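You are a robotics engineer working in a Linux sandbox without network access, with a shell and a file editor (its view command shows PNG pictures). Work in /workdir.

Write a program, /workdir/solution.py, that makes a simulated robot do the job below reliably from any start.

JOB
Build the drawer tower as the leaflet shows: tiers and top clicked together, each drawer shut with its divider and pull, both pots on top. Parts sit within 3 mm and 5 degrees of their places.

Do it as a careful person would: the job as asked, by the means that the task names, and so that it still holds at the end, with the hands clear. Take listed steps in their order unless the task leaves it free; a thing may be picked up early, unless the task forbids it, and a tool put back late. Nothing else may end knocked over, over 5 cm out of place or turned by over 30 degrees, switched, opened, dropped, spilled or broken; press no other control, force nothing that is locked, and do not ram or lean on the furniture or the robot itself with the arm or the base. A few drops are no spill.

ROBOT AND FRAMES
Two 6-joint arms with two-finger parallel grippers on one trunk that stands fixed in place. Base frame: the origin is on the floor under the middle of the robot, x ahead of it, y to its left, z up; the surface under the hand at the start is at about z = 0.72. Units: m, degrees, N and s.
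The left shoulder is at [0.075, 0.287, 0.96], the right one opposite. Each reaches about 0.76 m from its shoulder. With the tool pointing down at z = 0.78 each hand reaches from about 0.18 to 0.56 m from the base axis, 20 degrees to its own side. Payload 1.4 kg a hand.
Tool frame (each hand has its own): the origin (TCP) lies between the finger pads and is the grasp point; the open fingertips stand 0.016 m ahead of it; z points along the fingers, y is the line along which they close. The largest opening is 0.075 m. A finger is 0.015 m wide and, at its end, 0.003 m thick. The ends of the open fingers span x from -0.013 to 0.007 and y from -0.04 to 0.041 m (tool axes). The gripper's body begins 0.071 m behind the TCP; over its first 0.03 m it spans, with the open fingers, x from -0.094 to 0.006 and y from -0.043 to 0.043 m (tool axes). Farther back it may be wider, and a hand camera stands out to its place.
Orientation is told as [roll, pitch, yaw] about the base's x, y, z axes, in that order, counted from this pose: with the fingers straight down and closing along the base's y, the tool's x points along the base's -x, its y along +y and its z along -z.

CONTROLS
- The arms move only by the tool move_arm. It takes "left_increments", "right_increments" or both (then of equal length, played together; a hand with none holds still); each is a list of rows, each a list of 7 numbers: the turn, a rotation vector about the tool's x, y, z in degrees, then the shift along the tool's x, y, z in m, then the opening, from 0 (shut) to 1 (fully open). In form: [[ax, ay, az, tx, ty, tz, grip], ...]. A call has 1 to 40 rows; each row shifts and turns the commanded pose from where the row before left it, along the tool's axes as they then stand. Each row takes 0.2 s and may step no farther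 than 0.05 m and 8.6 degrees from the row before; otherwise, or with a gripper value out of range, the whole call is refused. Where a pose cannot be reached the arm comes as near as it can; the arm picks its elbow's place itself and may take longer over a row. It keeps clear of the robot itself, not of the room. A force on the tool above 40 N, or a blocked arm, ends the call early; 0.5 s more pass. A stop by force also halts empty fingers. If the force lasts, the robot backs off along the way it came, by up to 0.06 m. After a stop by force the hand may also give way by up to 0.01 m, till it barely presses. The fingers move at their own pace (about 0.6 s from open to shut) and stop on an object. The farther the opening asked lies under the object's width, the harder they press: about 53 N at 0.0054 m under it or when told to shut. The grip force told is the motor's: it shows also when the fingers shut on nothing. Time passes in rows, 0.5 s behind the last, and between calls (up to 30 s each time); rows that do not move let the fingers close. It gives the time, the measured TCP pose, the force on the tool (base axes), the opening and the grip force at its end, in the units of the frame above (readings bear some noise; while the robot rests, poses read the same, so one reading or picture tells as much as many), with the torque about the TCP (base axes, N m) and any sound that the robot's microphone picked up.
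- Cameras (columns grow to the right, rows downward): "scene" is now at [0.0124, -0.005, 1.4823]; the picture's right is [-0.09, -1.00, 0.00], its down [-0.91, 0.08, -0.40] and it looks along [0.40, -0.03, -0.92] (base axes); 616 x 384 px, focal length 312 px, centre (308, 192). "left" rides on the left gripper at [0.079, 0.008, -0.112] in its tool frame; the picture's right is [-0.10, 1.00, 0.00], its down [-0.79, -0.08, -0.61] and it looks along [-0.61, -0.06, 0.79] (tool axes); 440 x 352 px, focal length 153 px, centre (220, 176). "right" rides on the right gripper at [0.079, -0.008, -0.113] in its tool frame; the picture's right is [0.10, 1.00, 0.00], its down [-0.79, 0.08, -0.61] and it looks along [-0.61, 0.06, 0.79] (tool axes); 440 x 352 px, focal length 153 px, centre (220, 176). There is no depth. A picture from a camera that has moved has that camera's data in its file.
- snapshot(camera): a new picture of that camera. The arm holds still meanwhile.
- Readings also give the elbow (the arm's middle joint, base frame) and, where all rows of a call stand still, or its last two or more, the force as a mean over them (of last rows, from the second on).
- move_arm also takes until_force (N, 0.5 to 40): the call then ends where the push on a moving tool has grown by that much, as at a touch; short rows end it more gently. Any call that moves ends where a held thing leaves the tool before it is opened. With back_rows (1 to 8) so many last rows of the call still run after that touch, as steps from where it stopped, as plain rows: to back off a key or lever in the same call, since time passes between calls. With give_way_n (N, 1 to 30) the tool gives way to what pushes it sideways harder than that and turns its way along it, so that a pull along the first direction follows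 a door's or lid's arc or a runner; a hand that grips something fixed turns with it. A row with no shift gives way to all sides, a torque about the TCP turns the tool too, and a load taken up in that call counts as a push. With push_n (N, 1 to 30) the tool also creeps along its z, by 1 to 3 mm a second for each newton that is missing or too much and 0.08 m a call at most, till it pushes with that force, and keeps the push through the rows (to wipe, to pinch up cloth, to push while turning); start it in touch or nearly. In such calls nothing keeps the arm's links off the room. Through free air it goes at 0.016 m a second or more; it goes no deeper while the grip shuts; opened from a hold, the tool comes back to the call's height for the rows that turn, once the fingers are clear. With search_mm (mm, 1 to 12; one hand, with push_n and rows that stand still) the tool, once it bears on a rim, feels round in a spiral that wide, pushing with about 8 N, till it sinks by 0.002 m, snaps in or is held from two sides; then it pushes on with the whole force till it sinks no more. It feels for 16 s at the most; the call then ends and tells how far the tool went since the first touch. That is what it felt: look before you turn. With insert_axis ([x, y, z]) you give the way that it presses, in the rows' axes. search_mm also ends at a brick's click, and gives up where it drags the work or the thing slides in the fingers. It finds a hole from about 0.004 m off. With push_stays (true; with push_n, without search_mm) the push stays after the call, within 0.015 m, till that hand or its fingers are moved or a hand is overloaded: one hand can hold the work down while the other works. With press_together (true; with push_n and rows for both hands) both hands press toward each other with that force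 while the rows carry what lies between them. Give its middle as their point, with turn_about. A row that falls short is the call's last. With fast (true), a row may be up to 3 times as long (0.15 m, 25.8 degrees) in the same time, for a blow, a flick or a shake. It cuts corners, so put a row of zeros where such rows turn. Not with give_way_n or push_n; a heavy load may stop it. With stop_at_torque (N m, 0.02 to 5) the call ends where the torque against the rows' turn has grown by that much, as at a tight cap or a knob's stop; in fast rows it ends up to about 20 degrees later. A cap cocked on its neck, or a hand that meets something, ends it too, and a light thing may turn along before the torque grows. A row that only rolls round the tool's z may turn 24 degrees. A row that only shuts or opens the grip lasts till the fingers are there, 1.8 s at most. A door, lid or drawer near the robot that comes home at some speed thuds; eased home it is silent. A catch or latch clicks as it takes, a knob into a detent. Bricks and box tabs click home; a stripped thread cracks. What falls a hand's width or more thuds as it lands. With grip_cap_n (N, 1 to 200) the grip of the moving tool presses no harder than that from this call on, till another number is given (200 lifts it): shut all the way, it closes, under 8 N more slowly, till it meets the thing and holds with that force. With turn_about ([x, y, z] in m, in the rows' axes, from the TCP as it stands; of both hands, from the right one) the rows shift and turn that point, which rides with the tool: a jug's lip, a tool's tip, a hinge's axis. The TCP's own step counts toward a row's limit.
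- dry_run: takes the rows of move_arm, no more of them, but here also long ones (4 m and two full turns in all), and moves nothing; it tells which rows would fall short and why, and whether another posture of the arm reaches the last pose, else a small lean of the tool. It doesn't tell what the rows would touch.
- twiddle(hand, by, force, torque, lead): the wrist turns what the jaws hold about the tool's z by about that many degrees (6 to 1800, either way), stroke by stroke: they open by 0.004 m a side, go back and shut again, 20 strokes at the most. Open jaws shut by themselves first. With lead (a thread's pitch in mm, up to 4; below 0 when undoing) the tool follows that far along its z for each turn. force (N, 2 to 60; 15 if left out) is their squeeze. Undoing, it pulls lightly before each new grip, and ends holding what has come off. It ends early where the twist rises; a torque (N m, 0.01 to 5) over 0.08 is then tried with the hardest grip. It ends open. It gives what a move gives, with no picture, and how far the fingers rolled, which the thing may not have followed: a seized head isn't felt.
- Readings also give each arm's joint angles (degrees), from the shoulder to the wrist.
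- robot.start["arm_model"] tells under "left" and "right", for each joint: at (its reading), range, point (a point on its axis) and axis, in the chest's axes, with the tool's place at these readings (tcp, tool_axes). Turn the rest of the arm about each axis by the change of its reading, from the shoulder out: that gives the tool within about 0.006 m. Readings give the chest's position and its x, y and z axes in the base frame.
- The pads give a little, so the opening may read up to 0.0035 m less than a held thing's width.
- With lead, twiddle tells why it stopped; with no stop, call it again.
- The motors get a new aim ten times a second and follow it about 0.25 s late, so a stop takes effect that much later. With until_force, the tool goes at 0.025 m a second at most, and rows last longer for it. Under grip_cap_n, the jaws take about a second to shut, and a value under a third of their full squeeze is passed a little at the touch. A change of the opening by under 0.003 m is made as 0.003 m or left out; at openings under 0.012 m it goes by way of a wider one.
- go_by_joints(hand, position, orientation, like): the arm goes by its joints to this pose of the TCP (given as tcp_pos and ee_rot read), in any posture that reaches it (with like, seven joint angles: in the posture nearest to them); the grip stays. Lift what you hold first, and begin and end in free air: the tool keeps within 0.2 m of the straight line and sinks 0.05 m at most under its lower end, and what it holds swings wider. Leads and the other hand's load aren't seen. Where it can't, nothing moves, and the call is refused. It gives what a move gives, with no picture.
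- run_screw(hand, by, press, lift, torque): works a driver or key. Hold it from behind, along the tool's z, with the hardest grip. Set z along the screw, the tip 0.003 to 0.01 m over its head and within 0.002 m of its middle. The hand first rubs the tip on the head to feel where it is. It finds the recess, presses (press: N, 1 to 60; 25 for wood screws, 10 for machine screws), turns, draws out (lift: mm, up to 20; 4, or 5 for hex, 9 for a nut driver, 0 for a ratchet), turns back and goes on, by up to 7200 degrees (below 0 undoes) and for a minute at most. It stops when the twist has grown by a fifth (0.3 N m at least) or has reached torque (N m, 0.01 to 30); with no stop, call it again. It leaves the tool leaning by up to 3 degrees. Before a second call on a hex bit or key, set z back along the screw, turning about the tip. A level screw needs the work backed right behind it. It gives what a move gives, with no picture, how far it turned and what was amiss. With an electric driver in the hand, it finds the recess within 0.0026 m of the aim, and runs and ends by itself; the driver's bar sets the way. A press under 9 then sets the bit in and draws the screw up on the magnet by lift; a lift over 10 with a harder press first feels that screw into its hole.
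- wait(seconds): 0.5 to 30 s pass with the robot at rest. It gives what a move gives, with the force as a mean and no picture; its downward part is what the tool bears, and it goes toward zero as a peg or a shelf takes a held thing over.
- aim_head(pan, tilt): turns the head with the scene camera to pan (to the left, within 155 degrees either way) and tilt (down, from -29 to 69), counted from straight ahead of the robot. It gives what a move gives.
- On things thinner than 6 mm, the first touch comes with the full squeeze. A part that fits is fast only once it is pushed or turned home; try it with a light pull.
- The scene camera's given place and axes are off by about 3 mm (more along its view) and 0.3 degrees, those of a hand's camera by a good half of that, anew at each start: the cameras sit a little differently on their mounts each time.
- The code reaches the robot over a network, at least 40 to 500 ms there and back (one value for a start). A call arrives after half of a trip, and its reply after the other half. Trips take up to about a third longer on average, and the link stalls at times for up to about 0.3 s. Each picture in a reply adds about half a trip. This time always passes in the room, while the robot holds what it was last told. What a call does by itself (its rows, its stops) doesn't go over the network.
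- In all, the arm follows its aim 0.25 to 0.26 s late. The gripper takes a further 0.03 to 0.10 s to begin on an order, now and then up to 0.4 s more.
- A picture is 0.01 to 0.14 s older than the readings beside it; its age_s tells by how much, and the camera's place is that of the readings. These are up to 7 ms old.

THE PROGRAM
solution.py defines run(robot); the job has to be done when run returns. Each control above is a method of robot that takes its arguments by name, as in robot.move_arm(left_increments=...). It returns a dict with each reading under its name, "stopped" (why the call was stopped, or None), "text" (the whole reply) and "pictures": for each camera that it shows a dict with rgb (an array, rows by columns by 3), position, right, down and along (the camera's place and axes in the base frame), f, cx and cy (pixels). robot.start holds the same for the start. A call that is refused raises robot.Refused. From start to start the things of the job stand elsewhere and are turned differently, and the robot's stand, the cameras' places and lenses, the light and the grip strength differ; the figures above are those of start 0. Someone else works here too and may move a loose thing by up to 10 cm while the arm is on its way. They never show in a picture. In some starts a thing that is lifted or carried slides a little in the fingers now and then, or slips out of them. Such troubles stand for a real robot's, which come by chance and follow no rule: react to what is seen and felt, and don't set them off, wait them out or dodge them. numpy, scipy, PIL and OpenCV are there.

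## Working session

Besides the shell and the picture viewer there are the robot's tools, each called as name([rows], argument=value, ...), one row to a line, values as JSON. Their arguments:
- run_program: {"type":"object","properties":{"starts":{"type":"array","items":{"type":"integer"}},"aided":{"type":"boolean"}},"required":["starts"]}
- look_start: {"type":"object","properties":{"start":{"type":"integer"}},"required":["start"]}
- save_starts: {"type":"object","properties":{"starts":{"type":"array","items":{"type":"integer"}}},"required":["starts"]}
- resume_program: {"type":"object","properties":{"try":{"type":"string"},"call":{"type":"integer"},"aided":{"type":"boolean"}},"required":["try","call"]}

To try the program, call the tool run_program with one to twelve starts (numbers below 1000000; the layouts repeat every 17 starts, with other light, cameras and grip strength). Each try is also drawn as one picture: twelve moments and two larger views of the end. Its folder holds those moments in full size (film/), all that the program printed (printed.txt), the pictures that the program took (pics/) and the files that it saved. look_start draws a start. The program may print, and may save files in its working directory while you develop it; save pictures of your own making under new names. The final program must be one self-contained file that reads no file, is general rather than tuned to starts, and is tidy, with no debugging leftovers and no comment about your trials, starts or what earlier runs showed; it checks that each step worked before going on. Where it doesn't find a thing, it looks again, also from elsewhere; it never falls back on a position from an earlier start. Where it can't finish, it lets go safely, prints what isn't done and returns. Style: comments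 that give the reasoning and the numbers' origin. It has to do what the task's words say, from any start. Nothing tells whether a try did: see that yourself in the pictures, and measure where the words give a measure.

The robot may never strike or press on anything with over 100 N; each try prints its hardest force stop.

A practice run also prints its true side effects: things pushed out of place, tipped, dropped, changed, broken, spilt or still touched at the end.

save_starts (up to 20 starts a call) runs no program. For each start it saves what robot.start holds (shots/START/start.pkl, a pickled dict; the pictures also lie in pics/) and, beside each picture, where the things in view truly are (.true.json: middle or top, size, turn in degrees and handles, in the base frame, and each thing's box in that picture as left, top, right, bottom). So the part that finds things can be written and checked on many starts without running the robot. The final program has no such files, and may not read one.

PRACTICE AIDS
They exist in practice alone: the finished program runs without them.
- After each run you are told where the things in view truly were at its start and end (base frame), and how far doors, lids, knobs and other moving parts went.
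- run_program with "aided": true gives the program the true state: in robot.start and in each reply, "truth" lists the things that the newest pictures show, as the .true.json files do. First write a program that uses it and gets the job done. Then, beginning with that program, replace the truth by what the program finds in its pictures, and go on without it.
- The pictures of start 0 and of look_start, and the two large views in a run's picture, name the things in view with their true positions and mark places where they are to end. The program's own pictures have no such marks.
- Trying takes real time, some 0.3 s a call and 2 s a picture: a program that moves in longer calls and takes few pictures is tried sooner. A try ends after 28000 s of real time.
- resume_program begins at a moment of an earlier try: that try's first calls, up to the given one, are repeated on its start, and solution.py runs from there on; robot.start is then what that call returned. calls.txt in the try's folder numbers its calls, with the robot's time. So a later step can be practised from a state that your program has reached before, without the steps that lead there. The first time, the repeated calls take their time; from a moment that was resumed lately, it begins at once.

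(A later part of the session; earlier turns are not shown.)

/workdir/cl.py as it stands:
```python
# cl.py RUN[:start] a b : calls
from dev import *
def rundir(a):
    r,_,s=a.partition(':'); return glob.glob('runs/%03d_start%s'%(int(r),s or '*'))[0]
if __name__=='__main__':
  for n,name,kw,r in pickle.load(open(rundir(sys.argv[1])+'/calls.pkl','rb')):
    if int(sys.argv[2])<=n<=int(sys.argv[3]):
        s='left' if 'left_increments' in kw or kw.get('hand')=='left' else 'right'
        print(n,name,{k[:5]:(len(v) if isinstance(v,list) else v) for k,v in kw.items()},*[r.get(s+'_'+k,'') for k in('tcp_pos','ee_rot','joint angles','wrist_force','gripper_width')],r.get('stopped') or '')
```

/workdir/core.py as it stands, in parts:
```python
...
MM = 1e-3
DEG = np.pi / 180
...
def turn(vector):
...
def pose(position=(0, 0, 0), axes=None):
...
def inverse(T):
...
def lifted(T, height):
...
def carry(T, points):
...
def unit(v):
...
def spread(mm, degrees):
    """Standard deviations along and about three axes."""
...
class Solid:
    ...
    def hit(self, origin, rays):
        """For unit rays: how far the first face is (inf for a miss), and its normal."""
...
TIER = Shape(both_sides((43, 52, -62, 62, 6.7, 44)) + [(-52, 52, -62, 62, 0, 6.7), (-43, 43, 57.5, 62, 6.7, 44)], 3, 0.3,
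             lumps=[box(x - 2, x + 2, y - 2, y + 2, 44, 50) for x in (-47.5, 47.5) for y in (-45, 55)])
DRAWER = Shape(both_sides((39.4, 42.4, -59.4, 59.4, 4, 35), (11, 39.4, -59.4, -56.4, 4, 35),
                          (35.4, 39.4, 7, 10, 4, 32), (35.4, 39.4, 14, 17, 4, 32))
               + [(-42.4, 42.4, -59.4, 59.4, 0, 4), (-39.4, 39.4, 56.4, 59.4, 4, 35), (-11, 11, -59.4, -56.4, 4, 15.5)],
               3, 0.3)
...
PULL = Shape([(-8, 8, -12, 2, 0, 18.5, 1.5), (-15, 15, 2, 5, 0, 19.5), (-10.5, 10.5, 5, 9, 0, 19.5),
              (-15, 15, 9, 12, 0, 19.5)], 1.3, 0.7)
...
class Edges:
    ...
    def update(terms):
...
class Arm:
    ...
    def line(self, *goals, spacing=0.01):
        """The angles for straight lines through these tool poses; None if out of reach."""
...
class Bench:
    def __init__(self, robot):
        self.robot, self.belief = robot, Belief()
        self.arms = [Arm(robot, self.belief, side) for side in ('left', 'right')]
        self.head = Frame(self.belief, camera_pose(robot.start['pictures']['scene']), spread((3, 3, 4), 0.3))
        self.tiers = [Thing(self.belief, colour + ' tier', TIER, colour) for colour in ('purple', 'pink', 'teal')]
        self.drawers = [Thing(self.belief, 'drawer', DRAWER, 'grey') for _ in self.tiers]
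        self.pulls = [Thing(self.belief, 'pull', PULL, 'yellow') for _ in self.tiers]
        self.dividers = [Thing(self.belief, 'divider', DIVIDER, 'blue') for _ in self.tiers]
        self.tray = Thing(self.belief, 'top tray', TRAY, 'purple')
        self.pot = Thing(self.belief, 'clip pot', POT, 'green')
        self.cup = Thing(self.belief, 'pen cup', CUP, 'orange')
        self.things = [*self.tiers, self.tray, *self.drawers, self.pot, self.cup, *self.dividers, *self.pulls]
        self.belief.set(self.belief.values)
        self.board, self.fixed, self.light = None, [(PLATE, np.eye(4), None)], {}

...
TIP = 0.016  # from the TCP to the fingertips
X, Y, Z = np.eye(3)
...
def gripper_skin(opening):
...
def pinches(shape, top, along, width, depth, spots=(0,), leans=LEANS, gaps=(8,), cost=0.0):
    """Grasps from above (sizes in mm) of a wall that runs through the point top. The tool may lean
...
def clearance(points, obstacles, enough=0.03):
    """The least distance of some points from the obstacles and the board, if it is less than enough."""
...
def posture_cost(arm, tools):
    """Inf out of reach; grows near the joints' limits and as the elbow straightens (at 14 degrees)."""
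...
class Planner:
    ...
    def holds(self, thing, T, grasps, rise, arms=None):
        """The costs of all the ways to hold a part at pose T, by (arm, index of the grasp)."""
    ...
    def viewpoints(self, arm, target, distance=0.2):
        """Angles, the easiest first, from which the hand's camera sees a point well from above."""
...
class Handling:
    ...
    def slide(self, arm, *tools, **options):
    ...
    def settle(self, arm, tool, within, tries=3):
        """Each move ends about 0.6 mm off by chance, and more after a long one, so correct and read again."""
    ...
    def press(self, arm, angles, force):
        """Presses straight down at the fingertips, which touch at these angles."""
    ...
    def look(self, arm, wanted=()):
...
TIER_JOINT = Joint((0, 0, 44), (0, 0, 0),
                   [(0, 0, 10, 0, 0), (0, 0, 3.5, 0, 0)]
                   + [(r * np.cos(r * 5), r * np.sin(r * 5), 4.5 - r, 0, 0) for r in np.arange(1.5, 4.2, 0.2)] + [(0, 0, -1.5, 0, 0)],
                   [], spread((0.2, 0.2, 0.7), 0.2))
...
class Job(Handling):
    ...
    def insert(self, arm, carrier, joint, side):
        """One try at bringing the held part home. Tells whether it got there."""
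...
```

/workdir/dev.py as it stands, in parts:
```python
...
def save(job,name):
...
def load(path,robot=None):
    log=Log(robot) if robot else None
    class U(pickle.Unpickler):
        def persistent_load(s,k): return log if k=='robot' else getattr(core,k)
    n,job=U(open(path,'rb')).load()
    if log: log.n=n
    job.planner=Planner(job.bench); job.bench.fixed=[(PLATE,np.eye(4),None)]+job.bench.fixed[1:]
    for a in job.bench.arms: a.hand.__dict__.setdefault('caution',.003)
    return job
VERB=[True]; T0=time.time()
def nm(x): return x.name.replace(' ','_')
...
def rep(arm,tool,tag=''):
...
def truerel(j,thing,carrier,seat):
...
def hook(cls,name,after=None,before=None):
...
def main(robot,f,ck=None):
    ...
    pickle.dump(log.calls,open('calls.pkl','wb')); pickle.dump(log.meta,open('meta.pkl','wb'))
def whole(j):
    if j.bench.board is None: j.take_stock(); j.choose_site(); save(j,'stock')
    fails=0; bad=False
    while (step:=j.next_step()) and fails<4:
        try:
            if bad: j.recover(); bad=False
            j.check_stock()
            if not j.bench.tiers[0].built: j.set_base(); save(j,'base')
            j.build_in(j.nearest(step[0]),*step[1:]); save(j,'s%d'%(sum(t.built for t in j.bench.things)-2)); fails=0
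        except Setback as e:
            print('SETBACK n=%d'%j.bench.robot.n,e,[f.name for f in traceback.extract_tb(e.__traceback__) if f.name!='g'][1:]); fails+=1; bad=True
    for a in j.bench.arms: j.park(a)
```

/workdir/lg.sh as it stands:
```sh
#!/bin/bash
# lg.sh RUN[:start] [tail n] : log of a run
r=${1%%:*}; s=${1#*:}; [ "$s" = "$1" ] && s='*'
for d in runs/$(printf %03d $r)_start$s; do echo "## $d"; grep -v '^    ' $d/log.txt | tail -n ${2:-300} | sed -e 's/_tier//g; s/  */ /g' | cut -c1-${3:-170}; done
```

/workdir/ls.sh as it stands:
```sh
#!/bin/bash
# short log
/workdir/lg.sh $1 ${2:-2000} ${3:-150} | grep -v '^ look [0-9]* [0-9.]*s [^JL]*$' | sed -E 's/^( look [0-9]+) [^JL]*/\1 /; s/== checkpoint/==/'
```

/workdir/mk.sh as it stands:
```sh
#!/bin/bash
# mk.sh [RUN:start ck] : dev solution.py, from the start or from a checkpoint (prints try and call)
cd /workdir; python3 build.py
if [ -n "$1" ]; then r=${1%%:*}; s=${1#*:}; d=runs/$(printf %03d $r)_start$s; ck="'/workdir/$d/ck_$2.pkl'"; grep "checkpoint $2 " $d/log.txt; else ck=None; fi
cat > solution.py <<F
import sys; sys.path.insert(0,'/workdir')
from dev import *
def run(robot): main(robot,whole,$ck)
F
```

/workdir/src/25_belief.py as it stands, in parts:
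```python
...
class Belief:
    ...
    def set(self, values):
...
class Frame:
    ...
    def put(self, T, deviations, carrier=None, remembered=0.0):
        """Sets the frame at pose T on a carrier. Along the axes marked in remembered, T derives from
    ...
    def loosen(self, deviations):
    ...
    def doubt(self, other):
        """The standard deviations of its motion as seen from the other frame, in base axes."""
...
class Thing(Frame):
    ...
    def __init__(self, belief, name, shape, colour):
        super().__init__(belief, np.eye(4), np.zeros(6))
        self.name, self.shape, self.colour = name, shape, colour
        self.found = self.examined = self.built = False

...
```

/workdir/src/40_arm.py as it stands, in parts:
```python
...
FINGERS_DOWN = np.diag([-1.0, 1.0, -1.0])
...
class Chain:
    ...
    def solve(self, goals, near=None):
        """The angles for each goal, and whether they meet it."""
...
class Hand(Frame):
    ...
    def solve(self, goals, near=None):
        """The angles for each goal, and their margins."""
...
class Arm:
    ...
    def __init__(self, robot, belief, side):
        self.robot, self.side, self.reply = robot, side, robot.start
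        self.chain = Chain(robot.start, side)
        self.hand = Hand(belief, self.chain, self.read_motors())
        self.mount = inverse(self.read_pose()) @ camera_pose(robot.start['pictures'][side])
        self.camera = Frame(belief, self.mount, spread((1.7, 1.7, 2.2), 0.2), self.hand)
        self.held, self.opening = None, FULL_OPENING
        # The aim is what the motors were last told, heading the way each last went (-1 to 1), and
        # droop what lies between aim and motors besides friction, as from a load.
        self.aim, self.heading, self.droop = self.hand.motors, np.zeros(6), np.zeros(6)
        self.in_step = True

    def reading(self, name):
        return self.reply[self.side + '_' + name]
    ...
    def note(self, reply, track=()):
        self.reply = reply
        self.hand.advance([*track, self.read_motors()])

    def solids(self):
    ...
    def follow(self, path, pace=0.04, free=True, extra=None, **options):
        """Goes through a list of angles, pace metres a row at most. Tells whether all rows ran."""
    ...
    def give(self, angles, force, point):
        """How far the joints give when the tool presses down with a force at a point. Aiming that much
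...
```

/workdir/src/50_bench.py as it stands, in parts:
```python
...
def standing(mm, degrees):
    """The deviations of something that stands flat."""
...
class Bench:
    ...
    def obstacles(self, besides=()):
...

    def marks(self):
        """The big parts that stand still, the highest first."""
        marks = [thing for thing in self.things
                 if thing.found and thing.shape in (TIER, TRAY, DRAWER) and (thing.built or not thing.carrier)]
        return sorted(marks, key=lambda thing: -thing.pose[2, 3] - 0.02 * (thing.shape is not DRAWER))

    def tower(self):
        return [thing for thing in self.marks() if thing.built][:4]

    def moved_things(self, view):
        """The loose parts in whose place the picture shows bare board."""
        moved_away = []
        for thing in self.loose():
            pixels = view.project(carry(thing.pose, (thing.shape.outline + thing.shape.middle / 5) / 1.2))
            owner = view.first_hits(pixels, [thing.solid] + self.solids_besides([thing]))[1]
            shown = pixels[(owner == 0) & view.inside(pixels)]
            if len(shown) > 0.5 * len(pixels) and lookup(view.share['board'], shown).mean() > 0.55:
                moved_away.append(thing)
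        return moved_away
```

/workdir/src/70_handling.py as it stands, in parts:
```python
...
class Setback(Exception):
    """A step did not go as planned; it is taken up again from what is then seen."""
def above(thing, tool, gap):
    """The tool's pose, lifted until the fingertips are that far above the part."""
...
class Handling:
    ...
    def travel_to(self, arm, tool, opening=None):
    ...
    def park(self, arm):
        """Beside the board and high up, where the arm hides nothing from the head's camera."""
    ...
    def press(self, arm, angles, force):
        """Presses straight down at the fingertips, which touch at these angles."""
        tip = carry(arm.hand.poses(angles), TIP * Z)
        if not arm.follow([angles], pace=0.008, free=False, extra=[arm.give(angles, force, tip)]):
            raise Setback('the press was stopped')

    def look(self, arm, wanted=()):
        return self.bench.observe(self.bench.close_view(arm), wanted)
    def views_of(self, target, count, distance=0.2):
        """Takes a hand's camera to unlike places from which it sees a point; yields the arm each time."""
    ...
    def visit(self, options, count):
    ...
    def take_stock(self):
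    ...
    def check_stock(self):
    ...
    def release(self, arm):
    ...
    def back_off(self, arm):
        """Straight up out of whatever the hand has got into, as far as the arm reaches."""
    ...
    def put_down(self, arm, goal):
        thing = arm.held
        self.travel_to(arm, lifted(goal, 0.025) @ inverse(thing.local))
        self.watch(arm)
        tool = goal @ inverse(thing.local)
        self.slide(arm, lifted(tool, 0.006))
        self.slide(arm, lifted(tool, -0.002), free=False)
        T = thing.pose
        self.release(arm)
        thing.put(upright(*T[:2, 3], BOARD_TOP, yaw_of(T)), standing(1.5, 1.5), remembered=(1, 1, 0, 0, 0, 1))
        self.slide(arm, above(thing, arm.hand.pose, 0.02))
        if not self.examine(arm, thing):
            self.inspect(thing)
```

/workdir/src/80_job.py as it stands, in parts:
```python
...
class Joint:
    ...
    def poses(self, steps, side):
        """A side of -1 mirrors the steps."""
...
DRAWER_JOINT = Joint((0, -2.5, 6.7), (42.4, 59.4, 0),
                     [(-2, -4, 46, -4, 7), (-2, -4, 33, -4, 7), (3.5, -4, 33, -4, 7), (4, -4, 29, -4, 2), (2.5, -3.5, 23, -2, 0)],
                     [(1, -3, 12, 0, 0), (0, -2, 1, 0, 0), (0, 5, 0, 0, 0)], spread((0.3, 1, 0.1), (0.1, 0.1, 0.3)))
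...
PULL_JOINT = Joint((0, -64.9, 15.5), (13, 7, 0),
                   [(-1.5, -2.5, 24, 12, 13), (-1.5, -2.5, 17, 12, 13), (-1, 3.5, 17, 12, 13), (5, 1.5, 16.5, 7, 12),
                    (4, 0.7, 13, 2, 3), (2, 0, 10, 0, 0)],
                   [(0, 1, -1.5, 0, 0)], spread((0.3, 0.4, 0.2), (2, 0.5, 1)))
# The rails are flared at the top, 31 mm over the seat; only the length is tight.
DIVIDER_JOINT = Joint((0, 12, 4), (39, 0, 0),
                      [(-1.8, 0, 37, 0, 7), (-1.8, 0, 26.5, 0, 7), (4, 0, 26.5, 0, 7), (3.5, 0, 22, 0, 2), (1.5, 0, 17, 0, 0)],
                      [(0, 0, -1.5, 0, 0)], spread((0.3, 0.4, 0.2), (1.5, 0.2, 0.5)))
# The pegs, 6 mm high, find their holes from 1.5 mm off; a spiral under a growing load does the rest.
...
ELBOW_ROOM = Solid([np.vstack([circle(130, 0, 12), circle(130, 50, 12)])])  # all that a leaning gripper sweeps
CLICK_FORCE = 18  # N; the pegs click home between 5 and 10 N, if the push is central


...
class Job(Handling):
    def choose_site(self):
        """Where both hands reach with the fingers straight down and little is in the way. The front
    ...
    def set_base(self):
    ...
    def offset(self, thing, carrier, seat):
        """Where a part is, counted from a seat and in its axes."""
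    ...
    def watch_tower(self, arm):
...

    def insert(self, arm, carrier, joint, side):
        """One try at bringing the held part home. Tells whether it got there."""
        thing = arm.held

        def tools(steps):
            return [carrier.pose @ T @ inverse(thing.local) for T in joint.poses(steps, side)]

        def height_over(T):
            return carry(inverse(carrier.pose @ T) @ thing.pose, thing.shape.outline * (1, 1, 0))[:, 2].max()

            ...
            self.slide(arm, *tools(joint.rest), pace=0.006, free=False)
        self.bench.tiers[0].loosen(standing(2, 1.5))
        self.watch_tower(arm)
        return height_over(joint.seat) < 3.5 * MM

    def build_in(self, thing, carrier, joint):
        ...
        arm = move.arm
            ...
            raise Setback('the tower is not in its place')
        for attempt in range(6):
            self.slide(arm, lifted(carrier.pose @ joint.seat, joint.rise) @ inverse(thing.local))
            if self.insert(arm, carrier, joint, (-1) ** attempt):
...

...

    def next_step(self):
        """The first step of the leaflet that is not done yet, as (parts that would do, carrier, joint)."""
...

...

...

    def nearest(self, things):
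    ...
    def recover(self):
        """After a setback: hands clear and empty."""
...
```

```bash
cd /workdir && ./ls.sh 30
```

```text
## runs/030_start1
STEP pull [ 0.199 -0.228] n=85
 grasp pen_cup right [ 0. 0. 52.] x [-1. 0. 0.] w 42.3 n=95
 put_down pen_cup [ 0.384 -0.226]
 grasp pull right [ 0. 11. 21.] x [ 0. -1. 0.3] w 29.3 n=110
 put_down pull [ 0.283 -0.179]
 grasp pull right [ 0. 0. 20.] x [1. 0. 0.] w 23.5 n=125
 insert pull 1 OK [-0.5 -2.5 0. -0.2 -0.3 -0.3] true [ 0. -0.2 0.2 0. ] tilt 1
 built pull [-0.1 -0.4 0. 2.4 -0. -0.1] true [ 0. -0.2 -0.8 0. ] tilt 3
== s1 call 137 t=247 real 77
STEP divider [ 0.387 -0.328] n=138
 grasp divider right [-8. 0. 33.] x [1. 0. 0.] w 2.0 n=145
 insert divider 1 OK [-0.3 -0.7 0.1 -0.3 -0.1 -0. ] true [-0. -0.7 0.5 0. ] tilt 0
 built divider [ 0. -0.1 -0. 1. 0. 0.2] true [-0. -0.7 0.5 0. ] tilt 0
== s2 call 158 t=283 real 111
STEP pink [0.466 0.337] n=159
 grasp pink left [-48. -12. 35.] x [0. 1. 0.] w 8.5 n=165
 look 167 JUMP pink [-1.4 -0.2 0.2 0.3 -3.6 
 look 170 LOST:purple LOST:drawer
 look 173 LOST:purple LOST:drawer
 insert pink 1 OK [-0.5 1. 3. 0.3 -0. 0.1] true [0. 0. 2. 0.] tilt 1
 look 176 LOST:purple LOST:drawer
 look 178 LOST:drawer
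!! [181 t=321 move_arm] None heard: snap
click [-0.249 -1.98 -0.496]
 look 184 LOST:drawer
 built pink [-0. -0. 0.4 -0.2 0.1 -0. ] true [0. 0. 0. 0.] tilt 0
== s3 call 184 t=325 real 158
STEP drawer [0.226 0.316] n=185
 grasp drawer left [-19. -58. 40.] x [1. 0. 0.] w 2.0 n=190
 put_down drawer [0.245 0.32 ]
 grasp drawer left [-22. -58. 31.] x [-1. 0. 0.] w 2.0 n=202
 look 204 LOST:drawer
 look 207 LOST:drawer
 look 210 LOST:drawer
 insert drawer 1 OK [ 0.7 0.9 0.9 -0.3 -0.3 0.2] true [0.7 0.4 1.8 0. ] tilt 1
 look 213 LOST:drawer
 built drawer [0.3 0.6 0. 0. 0. 0. ] true [0.7 0.4 0.8 0. ] tilt 0
== s4 call 213 t=381 real 218
STEP pull [ 0.293 -0.274] n=214
 grasp pull right [ 0. 0. 20.] x [1. 0. 0.] w 23.5 n=222
 look 224 LOST:drawer
 look 230 LOST:drawer
 insert pull 1 OK [-0.7 -0.6 -0.8 -0.2 0. -0. ] true [-0. -0.2 -0.8 0. ] tilt 0
 look 233 LOST:drawer
 built pull [ 0.4 -0.4 -0.1 1.6 0.2 -0. ] true [ 0.7 0.6 -0.8 0. ] tilt 3
== s5 call 233 t=417 real 254
STEP divider [ 0.439 -0.326] n=234
 grasp divider right [-8. 0. 33.] x [1. 0. 0.] w 2.0 n=242
 look 244 LOST:drawer
 look 247 LOST:drawer
 look 250 LOST:drawer
 insert divider 1 OK [-1.2 -2.8 0. -0.1 0.1 0.2] true [-0. -0.7 -0.5 0. ] tilt 0
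 look 253 LOST:drawer
 built divider [ 0. -0.5 0. 0.5 0. 0.1] true [-0. -0.7 -0.5 0. ] tilt 0
== s6 call 253 t=451 real 291
STEP teal [0.492 0.112] n=254
 grasp teal left [-48. 9. 36.] x [ 0. 1. -0.3] w 8.3 n=262
 look 264 LOST:pink LOST:purple LOST:drawer
 look 267 LOST:drawer
 look 270 LOST:drawer LOST:drawer
 insert teal 1 OK [ 0.5 -0.1 1.4 -0.1 -0.4 0.1] true [0. 0. 2. 0.] tilt 1
 look 273 LOST:drawer LOST:drawer
 look 275 LOST:pink LOST:drawer LOST:purple LOST:drawer
!! [278 t=500 move_arm] None heard: snap
click [-0.712 -3.042 -1.528]
 look 281 LOST:pink LOST:drawer LOST:purple LOST:drawer
 built teal [ 0.1 -0.1 0.9 0.1 0.1 0.1] true [ 0. 0. -0. 0.] tilt 0
== s7 call 281 t=505 real 346
STEP drawer [ 0.238 -0.431] n=282
 grasp drawer right [ 19. -58. 40.] x [1. 0. 0.] w 2.0 n=289
 look 291 LOST:drawer
 look 294 LOST:drawer
 look 297 LOST:drawer
 insert drawer 1 OK [-0.5 0.6 0.6 -0.5 -0.1 -0. ] true [0. 1.1 1.8 0. ] tilt 1
 look 300 LOST:drawer
 built drawer [-0.2 0.3 0. 0. -0. 0.1] true [ 0. -0.3 0.8 0. ] tilt 0
== s8 call 300 t=536 real 380
STEP pull [ 0.307 -0.374] n=301
 grasp pull right [ 0. 0. 20.] x [1. 0. 0.] w 23.5 n=309
 look 311 LOST:drawer
 look 314 LOST:drawer
 look 320 LOST:drawer
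 insert pull 1 OK [-0.8 0.2 -0. -0.3 -0.3 0.1] true [-0.3 -0.2 -0.8 0. ] tilt 0
 look 323 LOST:drawer
 built pull [-0. -0.2 0. 0.7 -0. 0.1] true [-0.3 -0.2 -0.8 0. ] tilt 3
== s9 call 323 t=571 real 414
STEP divider [ 0.491 -0.325] n=324
 grasp divider right [-8. 0. 33.] x [1. 0. 0.] w 2.0 n=331
 look 333 LOST:drawer
 look 336 LOST:drawer
 look 339 LOST:drawer
 insert divider 1 OK [-1.2 -2.9 -0.6 0.1 -0.1 -0.1] true [-0.7 0. -0.5 -1. ] tilt 0
 look 342 LOST:drawer
 built divider [ 0. -1.1 0. 1.8 0. 0.4] true [-0. 0.7 -0.5 0. ] tilt 0
== s10 call 342 t=606 real 451
STEP top_tray [ 0.485 -0.184] n=343
 grasp top_tray right [16. 60. 27.] x [-1. 0. 0.] w 2.0 n=351
 look 353 LOST:drawer LOST:drawer
 look 356 LOST:drawer LOST:pink LOST:drawer
 look 358 LOST:teal LOST:drawer LOST:pink LOST:drawer
 insert top_tray 1 OK [-0.5 0.6 2.3 0.5 0.3 -0. ] true [ 0.7 -0.7 1.5 0. ] tilt 0
 look 361 LOST:teal LOST:drawer LOST:pink LOST:drawer
 look 363 LOST:drawer LOST:drawer
click [ 0.168 -2.81 0.709]
 look 369 LOST:drawer LOST:drawer
 built top_tray [-0. -0.1 0.9 -0.1 0.1 -0. ] true [ 0.7 -0.7 1.5 0. ] tilt 0
== s11 call 369 t=651 real 503
STEP clip_pot [0.251 0.071] n=370
 grasp clip_pot right [ 0. 0. 32.] x [-1. 0. 0.] w 39.0 n=377
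 look 379 LOST:teal LOST:drawer LOST:pink
 look 382 LOST:teal LOST:drawer LOST:pink
 look 386 LOST:teal LOST:drawer LOST:pink
 insert clip_pot 1 OK [ 0.2 0.1 0.3 0.3 0.1 -0.1] true [ 0.5 0.4 0.5 -1. ] tilt 1
 look 389 LOST:teal LOST:drawer LOST:pink
 built clip_pot [-0. -0.1 0. 0. 0. -0.3] true [ 0.5 0.4 0.5 -1. ] tilt 0
== s12 call 389 t=680 real 538
STEP pen_cup [ 0.382 -0.227] n=390
 grasp pen_cup right [ 0. 0. 52.] x [-1. 0. 0.] w 42.3 n=398
 look 400 LOST:drawer
 look 403 LOST:drawer LOST:pink
 look 406 LOST:drawer
 insert pen_cup 1 OK [-0.7 -0.4 -0.1 0.5 0.6 0. ] true [ 0.9 -0.4 0.5 0. ] tilt 1
 look 409 LOST:drawer
 built pen_cup [ 0.2 0. 0. -0. -0. -0. ] true [0.2 0.3 0.5 0. ] tilt 0
== s13 call 409 t=715 real 579
```

View /workdir/runs/030_start1/film.png

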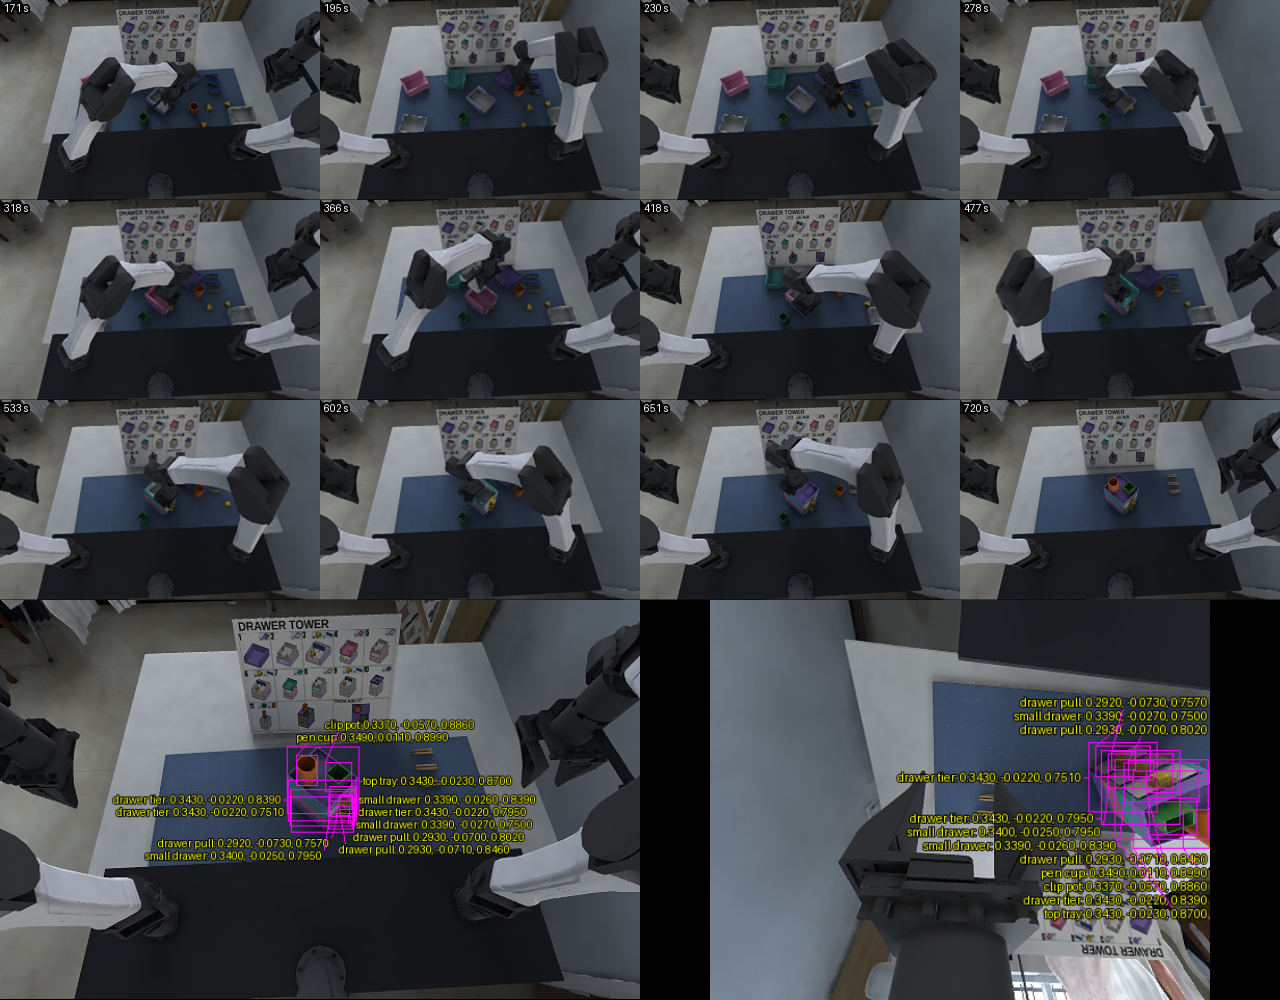

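```bash
cd /workdir && python3 cl.py 30 363 368; python3 cl.py 30 276 279; python3 - <<'E'
import pickle
for n,name,kw,r in pickle.load(open('/workdir/runs/030_start1/calls.pkl','rb')):
    if n==278: print({k:v for k,v in r.items() if k not in('text','truth') and not k.startswith(('left','right'))})
E
```

```text
363 snapshot {'camer': 'right'}      
364 move_arm {'right': 3} [0.3345, 0.004, 0.9029] [-7.4, -2.3, 135.7] [53.5, 25.9, 0.0, 90.4, 56.0, 88.7, -81.9] [-2.2, -1.7, 0.9] 0.0 
365 move_arm {'right': 3} [0.3336, 0.003, 0.8932] [-6.8, -2.3, 135.5] [53.5, 26.7, 0.0, 91.4, 54.9, 88.6, -81.8] [1.2, 2.8, 8.7] 0.0 
366 move_arm {'right': 5} [0.3319, 0.0042, 0.8902] [-6.7, -2.8, 135.5] [53.6, 26.8, 0.0, 91.8, 54.4, 88.2, -81.6] [-3.5, -1.7, 17.4] 0.0 
367 move_arm {'right': 6} [0.334, 0.003, 0.8937] [-6.8, -2.1, 135.4] [53.5, 26.7, 0.0, 91.2, 55.0, 88.8, -81.7] [-1.1, 0.8, 4.7] 0.0 
368 move_arm {'right': 4} [0.3379, 0.0017, 0.9244] [-6.9, -2.0, 135.3] [53.0, 25.6, 0.0, 85.8, 61.5, 89.0, -82.1] [-4.6, -4.3, -2.5] 0.0 
276 move_arm {'left_': 6} [0.3479, -0.0168, 0.8457] [2.4, -1.2, 45.9] [42.3, 41.6, 0.0, 78.5, 62.3, 91.3, 88.3] [0.8, -0.7, 1.5] 0.0 
277 move_arm {'left_': 3} [0.3482, -0.0125, 0.8365] [3.4, -1.7, 46.0] [42.1, 42.5, 0.0, 79.0, 61.8, 91.8, 88.1] [2.2, -2.0, 5.7] 0.0 
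278 move_arm {'left_': 6} [0.3477, -0.0113, 0.8343] [4.0, -1.7, 45.9] [42.0, 43.1, 0.0, 78.6, 62.2, 91.9, 88.1] [-1.5, 1.6, 18.0] 0.0 
279 move_arm {'left_': 7} [0.3477, -0.0127, 0.8357] [3.7, -1.0, 46.2] [41.9, 42.9, 0.0, 78.7, 62.0, 91.1, 88.1] [-0.1, 0.3, 3.3] 0.0 
{'stopped': None, 'clock': 500.5, 'chest position': [-0.0004, 0.0001, 0.96], 'chest axes': [[1.0, 0.0, 0.0002], [0.0, 1.0, 0.0], [-0.0002, 0.0, 1.0]], 'head pan, tilt': [-2.7, 65.8], 'heard': 'snap'}
```

```bash
cd /workdir && cat > solution.py <<'E'
import sys; sys.path.insert(0,'/workdir')
from dev import *
def f(j):
    b=j.bench; arm=b.arms[1]; th=b.tray
    R=arm.hand.pose[:3,:3]
    for (x,y),forces in (((0,1.5),(4,12,20,24)),((25,15),(4,15,20)),((-25,-15),(4,15,20)),((-20,28),(4,15,20)),((20,-28),(4,15,20))):
        tool=pose(carry(th.pose,np.array([x,y,9])*MM)+TIP*Z,R)
        j.slide(arm,lifted(tool,.02)); j.slide(arm,lifted(tool,.008)); j.settle(arm,lifted(tool,.008),1.5*MM)
        ang=arm.line(tool)[-1]
        for F in forces:
            j.press(arm,ang,F); rep(arm,tool,'%s %d'%((x,y),F))
        j.slide(arm,lifted(tool,.025)); j.look(arm,[th]); print(truerel(j,th,b.tiers[2],TIER_JOINT.seat),[t['centre'] for t in b.robot.truth if t['name']=='top tray'])
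def run(robot): main(robot,f,'/workdir/runs/030_start1/ck_s11.pkl')
E
```

```text
(no output)
```

resume_program(try="030_start1", call=369, aided=true)

```text
start 1: the program ran to its end; ended at 698 s after 41 calls; force stops 0; side effects: none; picture: runs/031_start1/film.png
truly, at the start (base frame, m): drawer tier middle [0.428, -0.024, 0.751], turned -89.0 degrees; drawer pull middle [0.296, -0.273, 0.736], turned 97.0 degrees; small drawer middle [0.311, 0.165, 0.743], turned 35.0 degrees; drawer divider middle [0.491, -0.323, 0.741], turned -89.0 degrees; drawer pull middle [0.199, -0.228, 0.736], turned -104.0 degrees; small drawer middle [0.255, -0.084, 0.743], turned -85.0 degrees; drawer divider middle [0.439, -0.324, 0.741], turned -89.0 degrees; drawer divider middle [0.387, -0.325, 0.741], turned -89.0 degrees; drawer pull middle [0.308, -0.373, 0.736], turned 168.0 degrees; small drawer middle [0.226, 0.316, 0.743], turned 169.0 degrees; pen cup middle [0.286, -0.184, 0.756], turned -69.0 degrees; clip pot middle [0.31, 0.048, 0.743], turned 12.0 degrees; drawer tier middle [0.466, 0.338, 0.751], turned 29.0 degrees; drawer tier middle [0.492, 0.112, 0.751], turned 84.0 degrees; top tray middle [0.486, -0.184, 0.736], turned 37.0 degrees; work board middle [0.358, -0.026, 0.727], turned -89.0 degrees
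truly, at the end (base frame, m): drawer tier middle [0.343, -0.024, 0.751], turned -45.0 degrees; drawer pull middle [0.293, -0.073, 0.802], turned -45.0 degrees; small drawer middle [0.339, -0.028, 0.75], turned -45.0 degrees; drawer pull middle [0.292, -0.074, 0.757], turned -45.0 degrees; small drawer middle [0.34, -0.026, 0.839], turned -45.0 degrees; drawer pull middle [0.293, -0.071, 0.846], turned -45.0 degrees; small drawer middle [0.34, -0.027, 0.795], turned -45.0 degrees; pen cup middle [0.383, -0.227, 0.756], turned -68.0 degrees; clip pot middle [0.252, 0.07, 0.743], turned 47.0 degrees; drawer tier middle [0.343, -0.024, 0.795], turned -45.0 degrees; drawer tier middle [0.343, -0.024, 0.839], turned -45.0 degrees; top tray middle [0.343, -0.024, 0.869], turned -45.0 degrees; work board middle [0.358, -0.026, 0.727], turned -89.0 degrees; drawer tower leaflet middle [0.68, -0.03, 0.853], turned -90.0 degrees
```

```bash
cd /workdir && ./ls.sh 31
```

```text
## runs/031_start1
 (0, 1.5) 4 n=374 off [-1.7 -0.6 0.8 0.2 0. -0.2] F [2.9, 5.7, 5.7] w 0.0
 (0, 1.5) 12 n=375 off [-2.4 -0.4 -0.9 0.1 0.4 -0.2] F [-3.0, -1.2, 10.8] w 0.0
 (0, 1.5) 20 n=376 off [-2.6 0.1 -2.7 -0.1 0.8 -0.1] F [1.0, 1.3, 18.4] w 0.0
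!! [377 t=660 move_arm] None heard: snap
 (0, 1.5) 24 n=377 off [-3.5 -0.4 -4.3 0.1 0.8 -0.1] F [0.5, 1.2, 22.0] w 0.0
true [0. 0. 0.5 0. ] tilt 0 [[0.343, -0.024, 0.869]]
 (25, 15) 4 n=383 off [-2.5 -0.2 -0.4 -0.1 0.6 0.1] F [-4.6, -3.8, 4.1] w 0.0
 (25, 15) 15 n=384 off [-2.8 0.6 -2.6 0.1 0.8 0. ] F [1.3, 2.4, 16.7] w 0.0
 (25, 15) 20 n=385 off [-3. 0.7 -3.6 0.2 0.8 -0. ] F [-1.6, -0.3, 18.9] w 0.0
true [0. 0. 0.5 0. ] tilt 0 [[0.343, -0.024, 0.869]]
 (-25, -15) 4 n=391 off [-1.8 0.5 0.1 -0.1 0.6 0. ] F [2.8, 3.2, 7.6] w 0.0
 (-25, -15) 15 n=392 off [-2.5 0.5 -2.3 0.3 0.6 0.2] F [-2.4, 0.6, 15.4] w 0.0
 (-25, -15) 20 n=393 off [-3. 0.7 -3.6 0.4 0.7 -0. ] F [-4.5, -3.0, 17.7] w 0.0
true [0. 0. 0.5 0. ] tilt 0 [[0.343, -0.024, 0.869]]
 (-20, 28) 4 n=398 off [-1.7 -0.4 -0.3 -0.3 0.1 -0.1] F [-1.6, -3.0, 4.1] w 0.0
 (-20, 28) 15 n=399 off [-2.8 -0.2 -3. 0.1 0.3 -0. ] F [-2.2, -2.7, 14.0] w 0.0
 (-20, 28) 20 n=400 off [-3. -0.1 -4.2 -0.1 0.5 -0.1] F [-2.8, -1.6, 19.6] w 0.0
true [0. 0. 0.5 0. ] tilt 0 [[0.343, -0.024, 0.869]]
 (20, -28) 4 n=406 off [-2.2 0.3 -0.2 -0.1 0.5 -0.2] F [0.0, 1.1, 5.4] w 0.0
 (20, -28) 15 n=407 off [-3.3 0.6 -2.1 0.4 0.6 0.1] F [0.9, 2.1, 14.9] w 0.0
 (20, -28) 20 n=408 off [-3.9 0.8 -3.6 0.3 1. 0.1] F [-4.2, -2.0, 17.2] w 0.0
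true [0. 0. 0.5 0. ] tilt 0 [[0.343, -0.024, 0.869]]
```

```bash
cd /workdir && python3 - <<'E'
p='src/40_arm.py'; s=open(p).read()
s=s.replace('''        self.in_step = True

''','''        self.in_step, self.snaps = True, 0

''',1)
s=s.replace('''        self.reply = reply
''','''        self.reply = reply
        self.snaps += 'snap' in str(reply.get('heard'))
''')
open(p,'w').write(s)

p='src/50_bench.py'; s=open(p).read()
a=s.index("    def marks(self):"); b=s.index("    def moved_things")
s=s[:a]+'''    def marks(self):
        """The big parts that stand still and are not covered up, the highest first."""
        covered = [thing.carrier for thing in (*self.tiers, self.tray) if thing.carrier]
        marks = [thing for thing in (*self.tiers, self.tray) if thing.found and (thing.built or not thing.carrier)]
        marks += [thing for thing in self.drawers if thing.found and (thing.built or not thing.carrier) and thing.carrier not in covered]
        return sorted(marks, key=lambda thing: -thing.pose[2, 3] - 0.02 * (thing.shape is not DRAWER))

    def tower(self):
        return [thing for thing in self.marks() if thing.built]

'''+s[b:]
open(p,'w').write(s)

p='src/80_job.py'; s=open(p).read()
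s=s.replace('''(3.5, 0, 22, 0, 2), (1.5, 0, 17, 0, 0)],
                      [(0, 0, -1.5, 0, 0)],''','''(3.5, 0.5, 22, 0, 2), (1.5, 1.5, 17, 0, 0)],
                      [(0, 2.5, 3, 0, 0), (0, 2.5, -1.5, 0, 0)],''')
s=s.replace("[(0, 1, -1.5, 0, 0)], spread((0.3, 0.4, 0.2), (2","[(0, 2, 3, 0, 0), (0, 2.5, -1.5, 0, 0)], spread((0.3, 0.4, 0.2), (2")
s=s.replace("CLICK_FORCE = 18  # N; the pegs click home between 5 and 10 N, if the push is central\n","""CLICK_FORCES = (4, 14, 20, 25, 31)  # N; push fits take up to 24 N, and the joints' friction eats some
DRAWER_SLIDE = spread((0, 2, 0), 0)
""")
s=s.replace('''        self.bench.tiers[0].loosen(standing(2, 1.5))
        self.watch_tower(arm)
''','''        self.shake(carrier, 1)
        self.watch_tower(arm)
''')
s=s.replace('''    def insert(self, arm''','''    def shake(self, touched, share):
        """Touching the tower may shift it, or a drawer in it."""
        self.bench.tiers[0].loosen(share * standing(2, 1.5))
        if touched.shape is DRAWER:
            touched.loosen(share * DRAWER_SLIDE)

    def insert(self, arm''')
a=s.index("        self.release(arm)\n        thing.put(carrier.pose @ joint.seat"); b=s.index("    def next_step")
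s=s[:a]+'''        self.release(arm)
        thing.put(carrier.pose @ joint.seat, joint.play, carrier)
        self.shake(carrier, 0.5)
        self.slide(arm, above(thing, arm.hand.pose, 0.025))
        if not self.seen_seated(arm, thing):
            raise Setback(f'the {thing.name} is not in its seat')
        thing.built, thing.clicked = True, sum(arm.snaps for arm in self.bench.arms) > snaps

    def seen_seated(self, arm, thing):
        things = [*self.bench.tower(), thing]
        return thing in self.look(arm, things) or any(
            thing in self.look(arm, things) for arm in self.views_of(carry(thing.pose, thing.shape.middle), 2))

    def click(self, thing):
        """Presses with shut fingers on a tier's floor, amid its four pegs, ever harder till it snaps."""
        floor = (1 - thing.shape.hit(Z, -Z[None])[0][0]) / MM
        pokes = [grasp for along, y in itertools.product((X, Y, unit(X + Y), unit(X - Y)), (4, 2))
                 for grasp in pinches(thing.shape, (0, y, floor), along, 0, -4, gaps=(0,), cost=(4 - y) / 4)]
        ways = self.planner.holds(thing, thing.pose, pokes, 0.05)
        if not ways:
            raise Setback(f'no hand can press on the {thing.name}')
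        arm, index = min(ways, key=lambda way: ways[way] + (way[0] in self.parked))
        self.travel_to(arm, above(thing, thing.pose @ pokes[index].pose, 0.02), 0.0)
        if thing not in self.look(arm, self.bench.tower()):
            raise Setback('the tower is not in its place')
        tool, snaps = lifted(thing.pose @ pokes[index].pose, -4 * MM), arm.snaps
        self.slide(arm, lifted(tool, 0.008))
        self.settle(arm, lifted(tool, 0.008), 1.5 * MM)
        angles = arm.hand.solve([tool], arm.hand.angles)[0][0]
        for force in CLICK_FORCES:
            if arm.snaps == snaps:
                self.press(arm, angles, force)
        self.shake(thing, 1)
        thing.clicked = arm.snaps > snaps
        self.back_off(arm)
        if not thing.clicked:
            raise Setback(f'the {thing.name} did not click')

    def shut(self, pull):
        """Pushes a drawer home by its knob, with the tips of the shut fingers."""
        drawer = pull.carrier
        knob = drawer.carrier.pose @ DRAWER_JOINT.seat @ PULL_JOINT.seat @ pose((0, PULL.low[1], 0.009))
        way = -self.offset(drawer, drawer.carrier, DRAWER_JOINT.seat)[1] + 0.008
        skin, tips = gripper_skin(0), np.array([(x, y, TIP) for x in (-8.5 * MM, 7 * MM) for y in (-3 * MM, 3 * MM)])
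        ends = []
        for side, lean, roll in itertools.product(np.radians([0, 35, -35, 60, -60]), np.radians([25, 40, 55]), np.arange(12) * 30 * DEG):
            R = turn(side * Z) @ turn(lean * X) @ turn(roll * Z) @ FINGERS_DOWN
            tool = knob @ pose(-max(tips @ R.T, key=lambda tip: tip[1]), R)
            if clearance(carry(pose(-way * knob[:3, 1]) @ tool, skin), self.bench.obstacles()) > 5 * MM \\
                    and clearance(carry(tool, skin), self.bench.obstacles([pull])) > 5 * MM:
                ends.append(tool)
        starts = [pose(-way * knob[:3, 1]) @ tool for tool in ends]
        hovers = [tool @ pose(-0.04 * Z) for tool in starts]
        options = [(cost + (arm in self.parked), i, arm) for arm in self.bench.arms if ends for i, cost in
                   enumerate(np.max([posture_cost(arm, np.array(tools)) for tools in (ends, starts, hovers)], 0))]
        cost, i, arm = min(options, key=lambda option: option[0], default=(np.inf, 0, None))
        if not np.isfinite(cost):
            raise Setback('no hand can reach the pull')
        tower = drawer.carrier.pose
        self.travel_to(arm, hovers[i], 0.0)
        self.look_at_front(arm)
        change = drawer.carrier.pose @ inverse(tower)
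        self.slide(arm, change @ starts[i])
        self.settle(arm, change @ starts[i], 1.5 * MM)
        self.slide(arm, pose(2 * MM * knob[:3, 1]) @ change @ ends[i], pace=0.003, free=False)
        self.slide(arm, change @ starts[i], change @ hovers[i])
        self.shake(drawer, 1)

    def look_at_front(self, arm):
        bench = self.bench
        return self.look(arm, [thing for thing in (*bench.tower(), *bench.drawers, *bench.pulls) if thing.built])

    def open_drawers(self):
        """The pulls, from the top down, of the drawers that stand out by over a millimetre or can't be seen."""
        pulls = sorted((pull for pull in self.bench.pulls if pull.built), key=lambda pull: -pull.pose[2, 3])
        for pull in pulls:
            pull.carrier.loosen(DRAWER_SLIDE)
        seen = set()
        for arm in self.views_of_front(4):
            seen.update(self.look_at_front(arm))
            if all(pull in seen and pull.carrier.doubt(pull.carrier.carrier)[:3].max() < 0.5 * MM for pull in pulls):
                break
        return [pull for pull in pulls
                if pull not in seen or self.offset(pull.carrier, pull.carrier.carrier, DRAWER_JOINT.seat)[1] < -1 * MM]

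    def views_of_front(self, count):
        """From aslant in front, where it shows how far a drawer stands out."""
        front, options = self.bench.tiers[0].pose @ pose((0, -0.065, 0.065)), []
        for arm in self.bench.arms:
            for cost, angles in self.planner.viewpoints(arm, front[:3, 3], 0.19):
                eye = unit(carry(inverse(front) @ arm.hand.poses(angles), arm.mount[:3, 3]))
                if eye[1] < -0.3:
                    options.append((cost + 4 * eye[2], arm, angles))
        return self.visit(options, count)

'''+s[b:]
s=s.replace('''        for attempt in range(6):
            self.slide(arm, lifted(carrier''','''        snaps = sum(arm.snaps for arm in self.bench.arms)
        for attempt in range(6):
            self.slide(arm, lifted(carrier''')
s+='''
    def advance(self):
        """Does the next thing that is to be done. Tells whether there was one."""
        bench, step = self.bench, self.next_step()
        unclicked = [thing for thing in (*bench.tiers[1:], bench.tray) if thing.built and not thing.clicked]
        if unclicked:
            self.click(unclicked[0])
        elif step:
            self.check_stock()
            if bench.tiers[0].built:
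                self.build_in(self.nearest(step[0]), *step[1:])
            else:
                self.set_base()
        else:
            pulls = self.open_drawers()
            for pull in pulls:
                self.shut(pull)
            return bool(pulls)
        return True
'''
open(p,'w').write(s)
p='src/25_belief.py'; s=open(p).read()
s=s.replace("self.found = self.examined = self.built = False","self.found = self.examined = self.built = self.clicked = False")
open(p,'w').write(s)
p='src/70_handling.py'; s=open(p).read()
s=s.replace('''        if not arm.follow([angles], pace=0.008, free=False, extra=[arm.give(angles, force, tip)]):
            raise Setback('the press was stopped')
''','''        if not arm.follow([angles], pace=0.008, free=False, extra=[arm.give(angles, force, tip)]):
            raise Setback('the press was stopped')
        arm.in_step &= force < 24  # from about 28 N on, the robot shifts its commanded pose without a word
''')
open(p,'w').write(s)
s=open('dev.py').read()
s=s.replace("    for a in job.bench.arms: a.hand.__dict__.setdefault('caution',.003)\n","    for a in job.bench.arms: a.hand.__dict__.setdefault('caution',.003); a.__dict__.setdefault('snaps',0)\n    for t in job.bench.things: t.__dict__.setdefault('clicked',t.built and t.shape is TIER)\n")
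s=s[:s.index("def whole(j):")]+'''hook(Job,'shut',None,lambda j,p:print(' shut',p.pose[2,3].round(3)))
hook(Job,'click',lambda r,j,t:print(' clicked',nm(t)))
def drawers(j): return [('%.1f'%(j.offset(d,d.carrier,DRAWER_JOINT.seat)[1]/MM),truerel(j,d,d.carrier,DRAWER_JOINT.seat)) for d in sorted(j.bench.drawers,key=lambda d:d.pose[2,3]) if d.built]
hook(Job,'open_drawers',lambda r,j:print(' open_drawers',len(r),drawers(j)))
def whole(j):
    if j.bench.board is None: j.take_stock(); j.choose_site(); save(j,'stock')
    fails=0; bad=False; rounds=0
    while fails<4 and rounds<4:
        try:
            if bad: j.recover(); bad=False
            n=sum(t.built for t in j.bench.things); rounds+=n==15
            if not j.advance(): print('DONE'); break
            if sum(t.built for t in j.bench.things)>n: save(j,'s%d'%n); fails=0
        except Setback as e:
            print('SETBACK n=%d'%j.bench.robot.n,e,[f.name for f in traceback.extract_tb(e.__traceback__) if f.name!='g'][2:]); fails+=1; bad=True
    for a in j.bench.arms: j.park(a)
'''
open('dev.py','w').write(s)
E
./mk.sh 30:1 s11
```

```text
== checkpoint s11 call 369 t=651 real 503
```

resume_program(try="030_start1", call=369, aided=true)

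```text
start 1: the program ran to its end; ended at 840 s after 129 calls; force stops 0; side effects: none; picture: runs/032_start1/film.png
truly, at the start (base frame, m): drawer tier middle [0.428, -0.024, 0.751], turned -89.0 degrees; drawer pull middle [0.296, -0.273, 0.736], turned 97.0 degrees; small drawer middle [0.311, 0.165, 0.743], turned 35.0 degrees; drawer divider middle [0.491, -0.323, 0.741], turned -89.0 degrees; drawer pull middle [0.199, -0.228, 0.736], turned -104.0 degrees; small drawer middle [0.255, -0.084, 0.743], turned -85.0 degrees; drawer divider middle [0.439, -0.324, 0.741], turned -89.0 degrees; drawer divider middle [0.387, -0.325, 0.741], turned -89.0 degrees; drawer pull middle [0.308, -0.373, 0.736], turned 168.0 degrees; small drawer middle [0.226, 0.316, 0.743], turned 169.0 degrees; pen cup middle [0.286, -0.184, 0.756], turned -69.0 degrees; clip pot middle [0.31, 0.048, 0.743], turned 12.0 degrees; drawer tier middle [0.466, 0.338, 0.751], turned 29.0 degrees; drawer tier middle [0.492, 0.112, 0.751], turned 84.0 degrees; top tray middle [0.486, -0.184, 0.736], turned 37.0 degrees; work board middle [0.358, -0.026, 0.727], turned -89.0 degrees
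truly, at the end (base frame, m): drawer tier middle [0.343, -0.024, 0.751], turned -45.0 degrees; drawer pull middle [0.295, -0.071, 0.802], turned -46.0 degrees; small drawer middle [0.342, -0.025, 0.75], turned -46.0 degrees; drawer pull middle [0.295, -0.07, 0.757], turned -46.0 degrees; small drawer middle [0.342, -0.024, 0.839], turned -45.0 degrees; drawer pull middle [0.295, -0.07, 0.846], turned -45.0 degrees; small drawer middle [0.342, -0.025, 0.795], turned -46.0 degrees; pen cup middle [0.349, 0.01, 0.898], turned -119.0 degrees; clip pot middle [0.337, -0.058, 0.885], turned -46.0 degrees; drawer tier middle [0.343, -0.024, 0.795], turned -45.0 degrees; drawer tier middle [0.343, -0.024, 0.839], turned -45.0 degrees; top tray middle [0.343, -0.024, 0.869], turned -45.0 degrees
```

```bash
cd /workdir && ./ls.sh 32 200 230
```

```text
## runs/032_start1
!! [378 t=660 move_arm] None heard: snap
 clicked top_tray
STEP clip_pot [0.251 0.071] n=381
 grasp clip_pot right [ 0. 0. 32.] x [-1. 0. 0.] w 39.0 n=388
 look 390 LOST:teal LOST:pink LOST:purple
 look 393 LOST:teal LOST:pink LOST:purple
 look 395 LOST:teal LOST:pink LOST:purple
 insert clip_pot 1 OK [ 0.5 0.1 -1.1 0.3 0.1 0. ] true [-0.2 -0.3 0.5 -1. ] tilt 1
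 look 398 LOST:teal LOST:pink LOST:purple
 built clip_pot [-0.1 -0.2 -0. 0. 0. -0. ] true [-0.2 -0.3 0.5 -1. ] tilt 0
== s13 call 398 t=691 real 35
STEP pen_cup [ 0.382 -0.227] n=399
 grasp pen_cup right [ 0. 0. 52.] x [-1. 0. 0.] w 42.3 n=404
 look 409 LOST:purple
 insert pen_cup 1 OK [-0.1 -0.5 -0.4 0. 0.1 0. ] true [-0.5 -0.4 0.5 0. ] tilt 0
 built pen_cup [ 0.1 -0.2 0. 0. -0. 0. ] true [0.2 0.3 0.5 0. ] tilt 0
== s14 call 414 t=721 real 66
 open_drawers 3 [('0.5', 'true [ 0. -3.2 -0.2 0. ] tilt 0'), ('0.2', 'true [ 0. -1.7 0.8 0. ] tilt 0'), ('-0.1', 'true [-0.7 -1. 0.8 0. ] tilt 0')]
 shut 0.837
 look 416 JUMP drawer [ 0. -3.4 
 shut 0.793
 look 424 LOST:drawer
 shut 0.748
 open_drawers 3 [('-3.3', 'true [ 0. -3.2 -0.2 0. ] tilt 0'), ('0.0', 'true [ 0. -0.3 0.8 -1. ] tilt 0'), ('1.4', 'true [-0.7 1.8 0.8 0. ] tilt 0')]
 shut 0.837
 shut 0.792
 shut 0.748
 look 450 LOST:pull LOST:pull
 open_drawers 3 [('-1.6', 'true [ 0. -1.7 -0.2 -1. ] tilt 0'), ('1.5', 'true [ 0. 1.1 0.8 -1. ] tilt 0'), ('1.5', 'true [-0.7 1.8 0.8 0. ] tilt 0')]
 shut 0.836
 shut 0.792
 shut 0.748
 open_drawers 3 [('-0.6', 'true [ 0. -0.3 -0.2 -1. ] tilt 0'), ('1.6', 'true [ 0. 1.1 0.8 -1. ] tilt 0'), ('1.8', 'true [-0.7 1.8 0.8 0. ] tilt 0')]
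 shut 0.836
 shut 0.792
 shut 0.747
```

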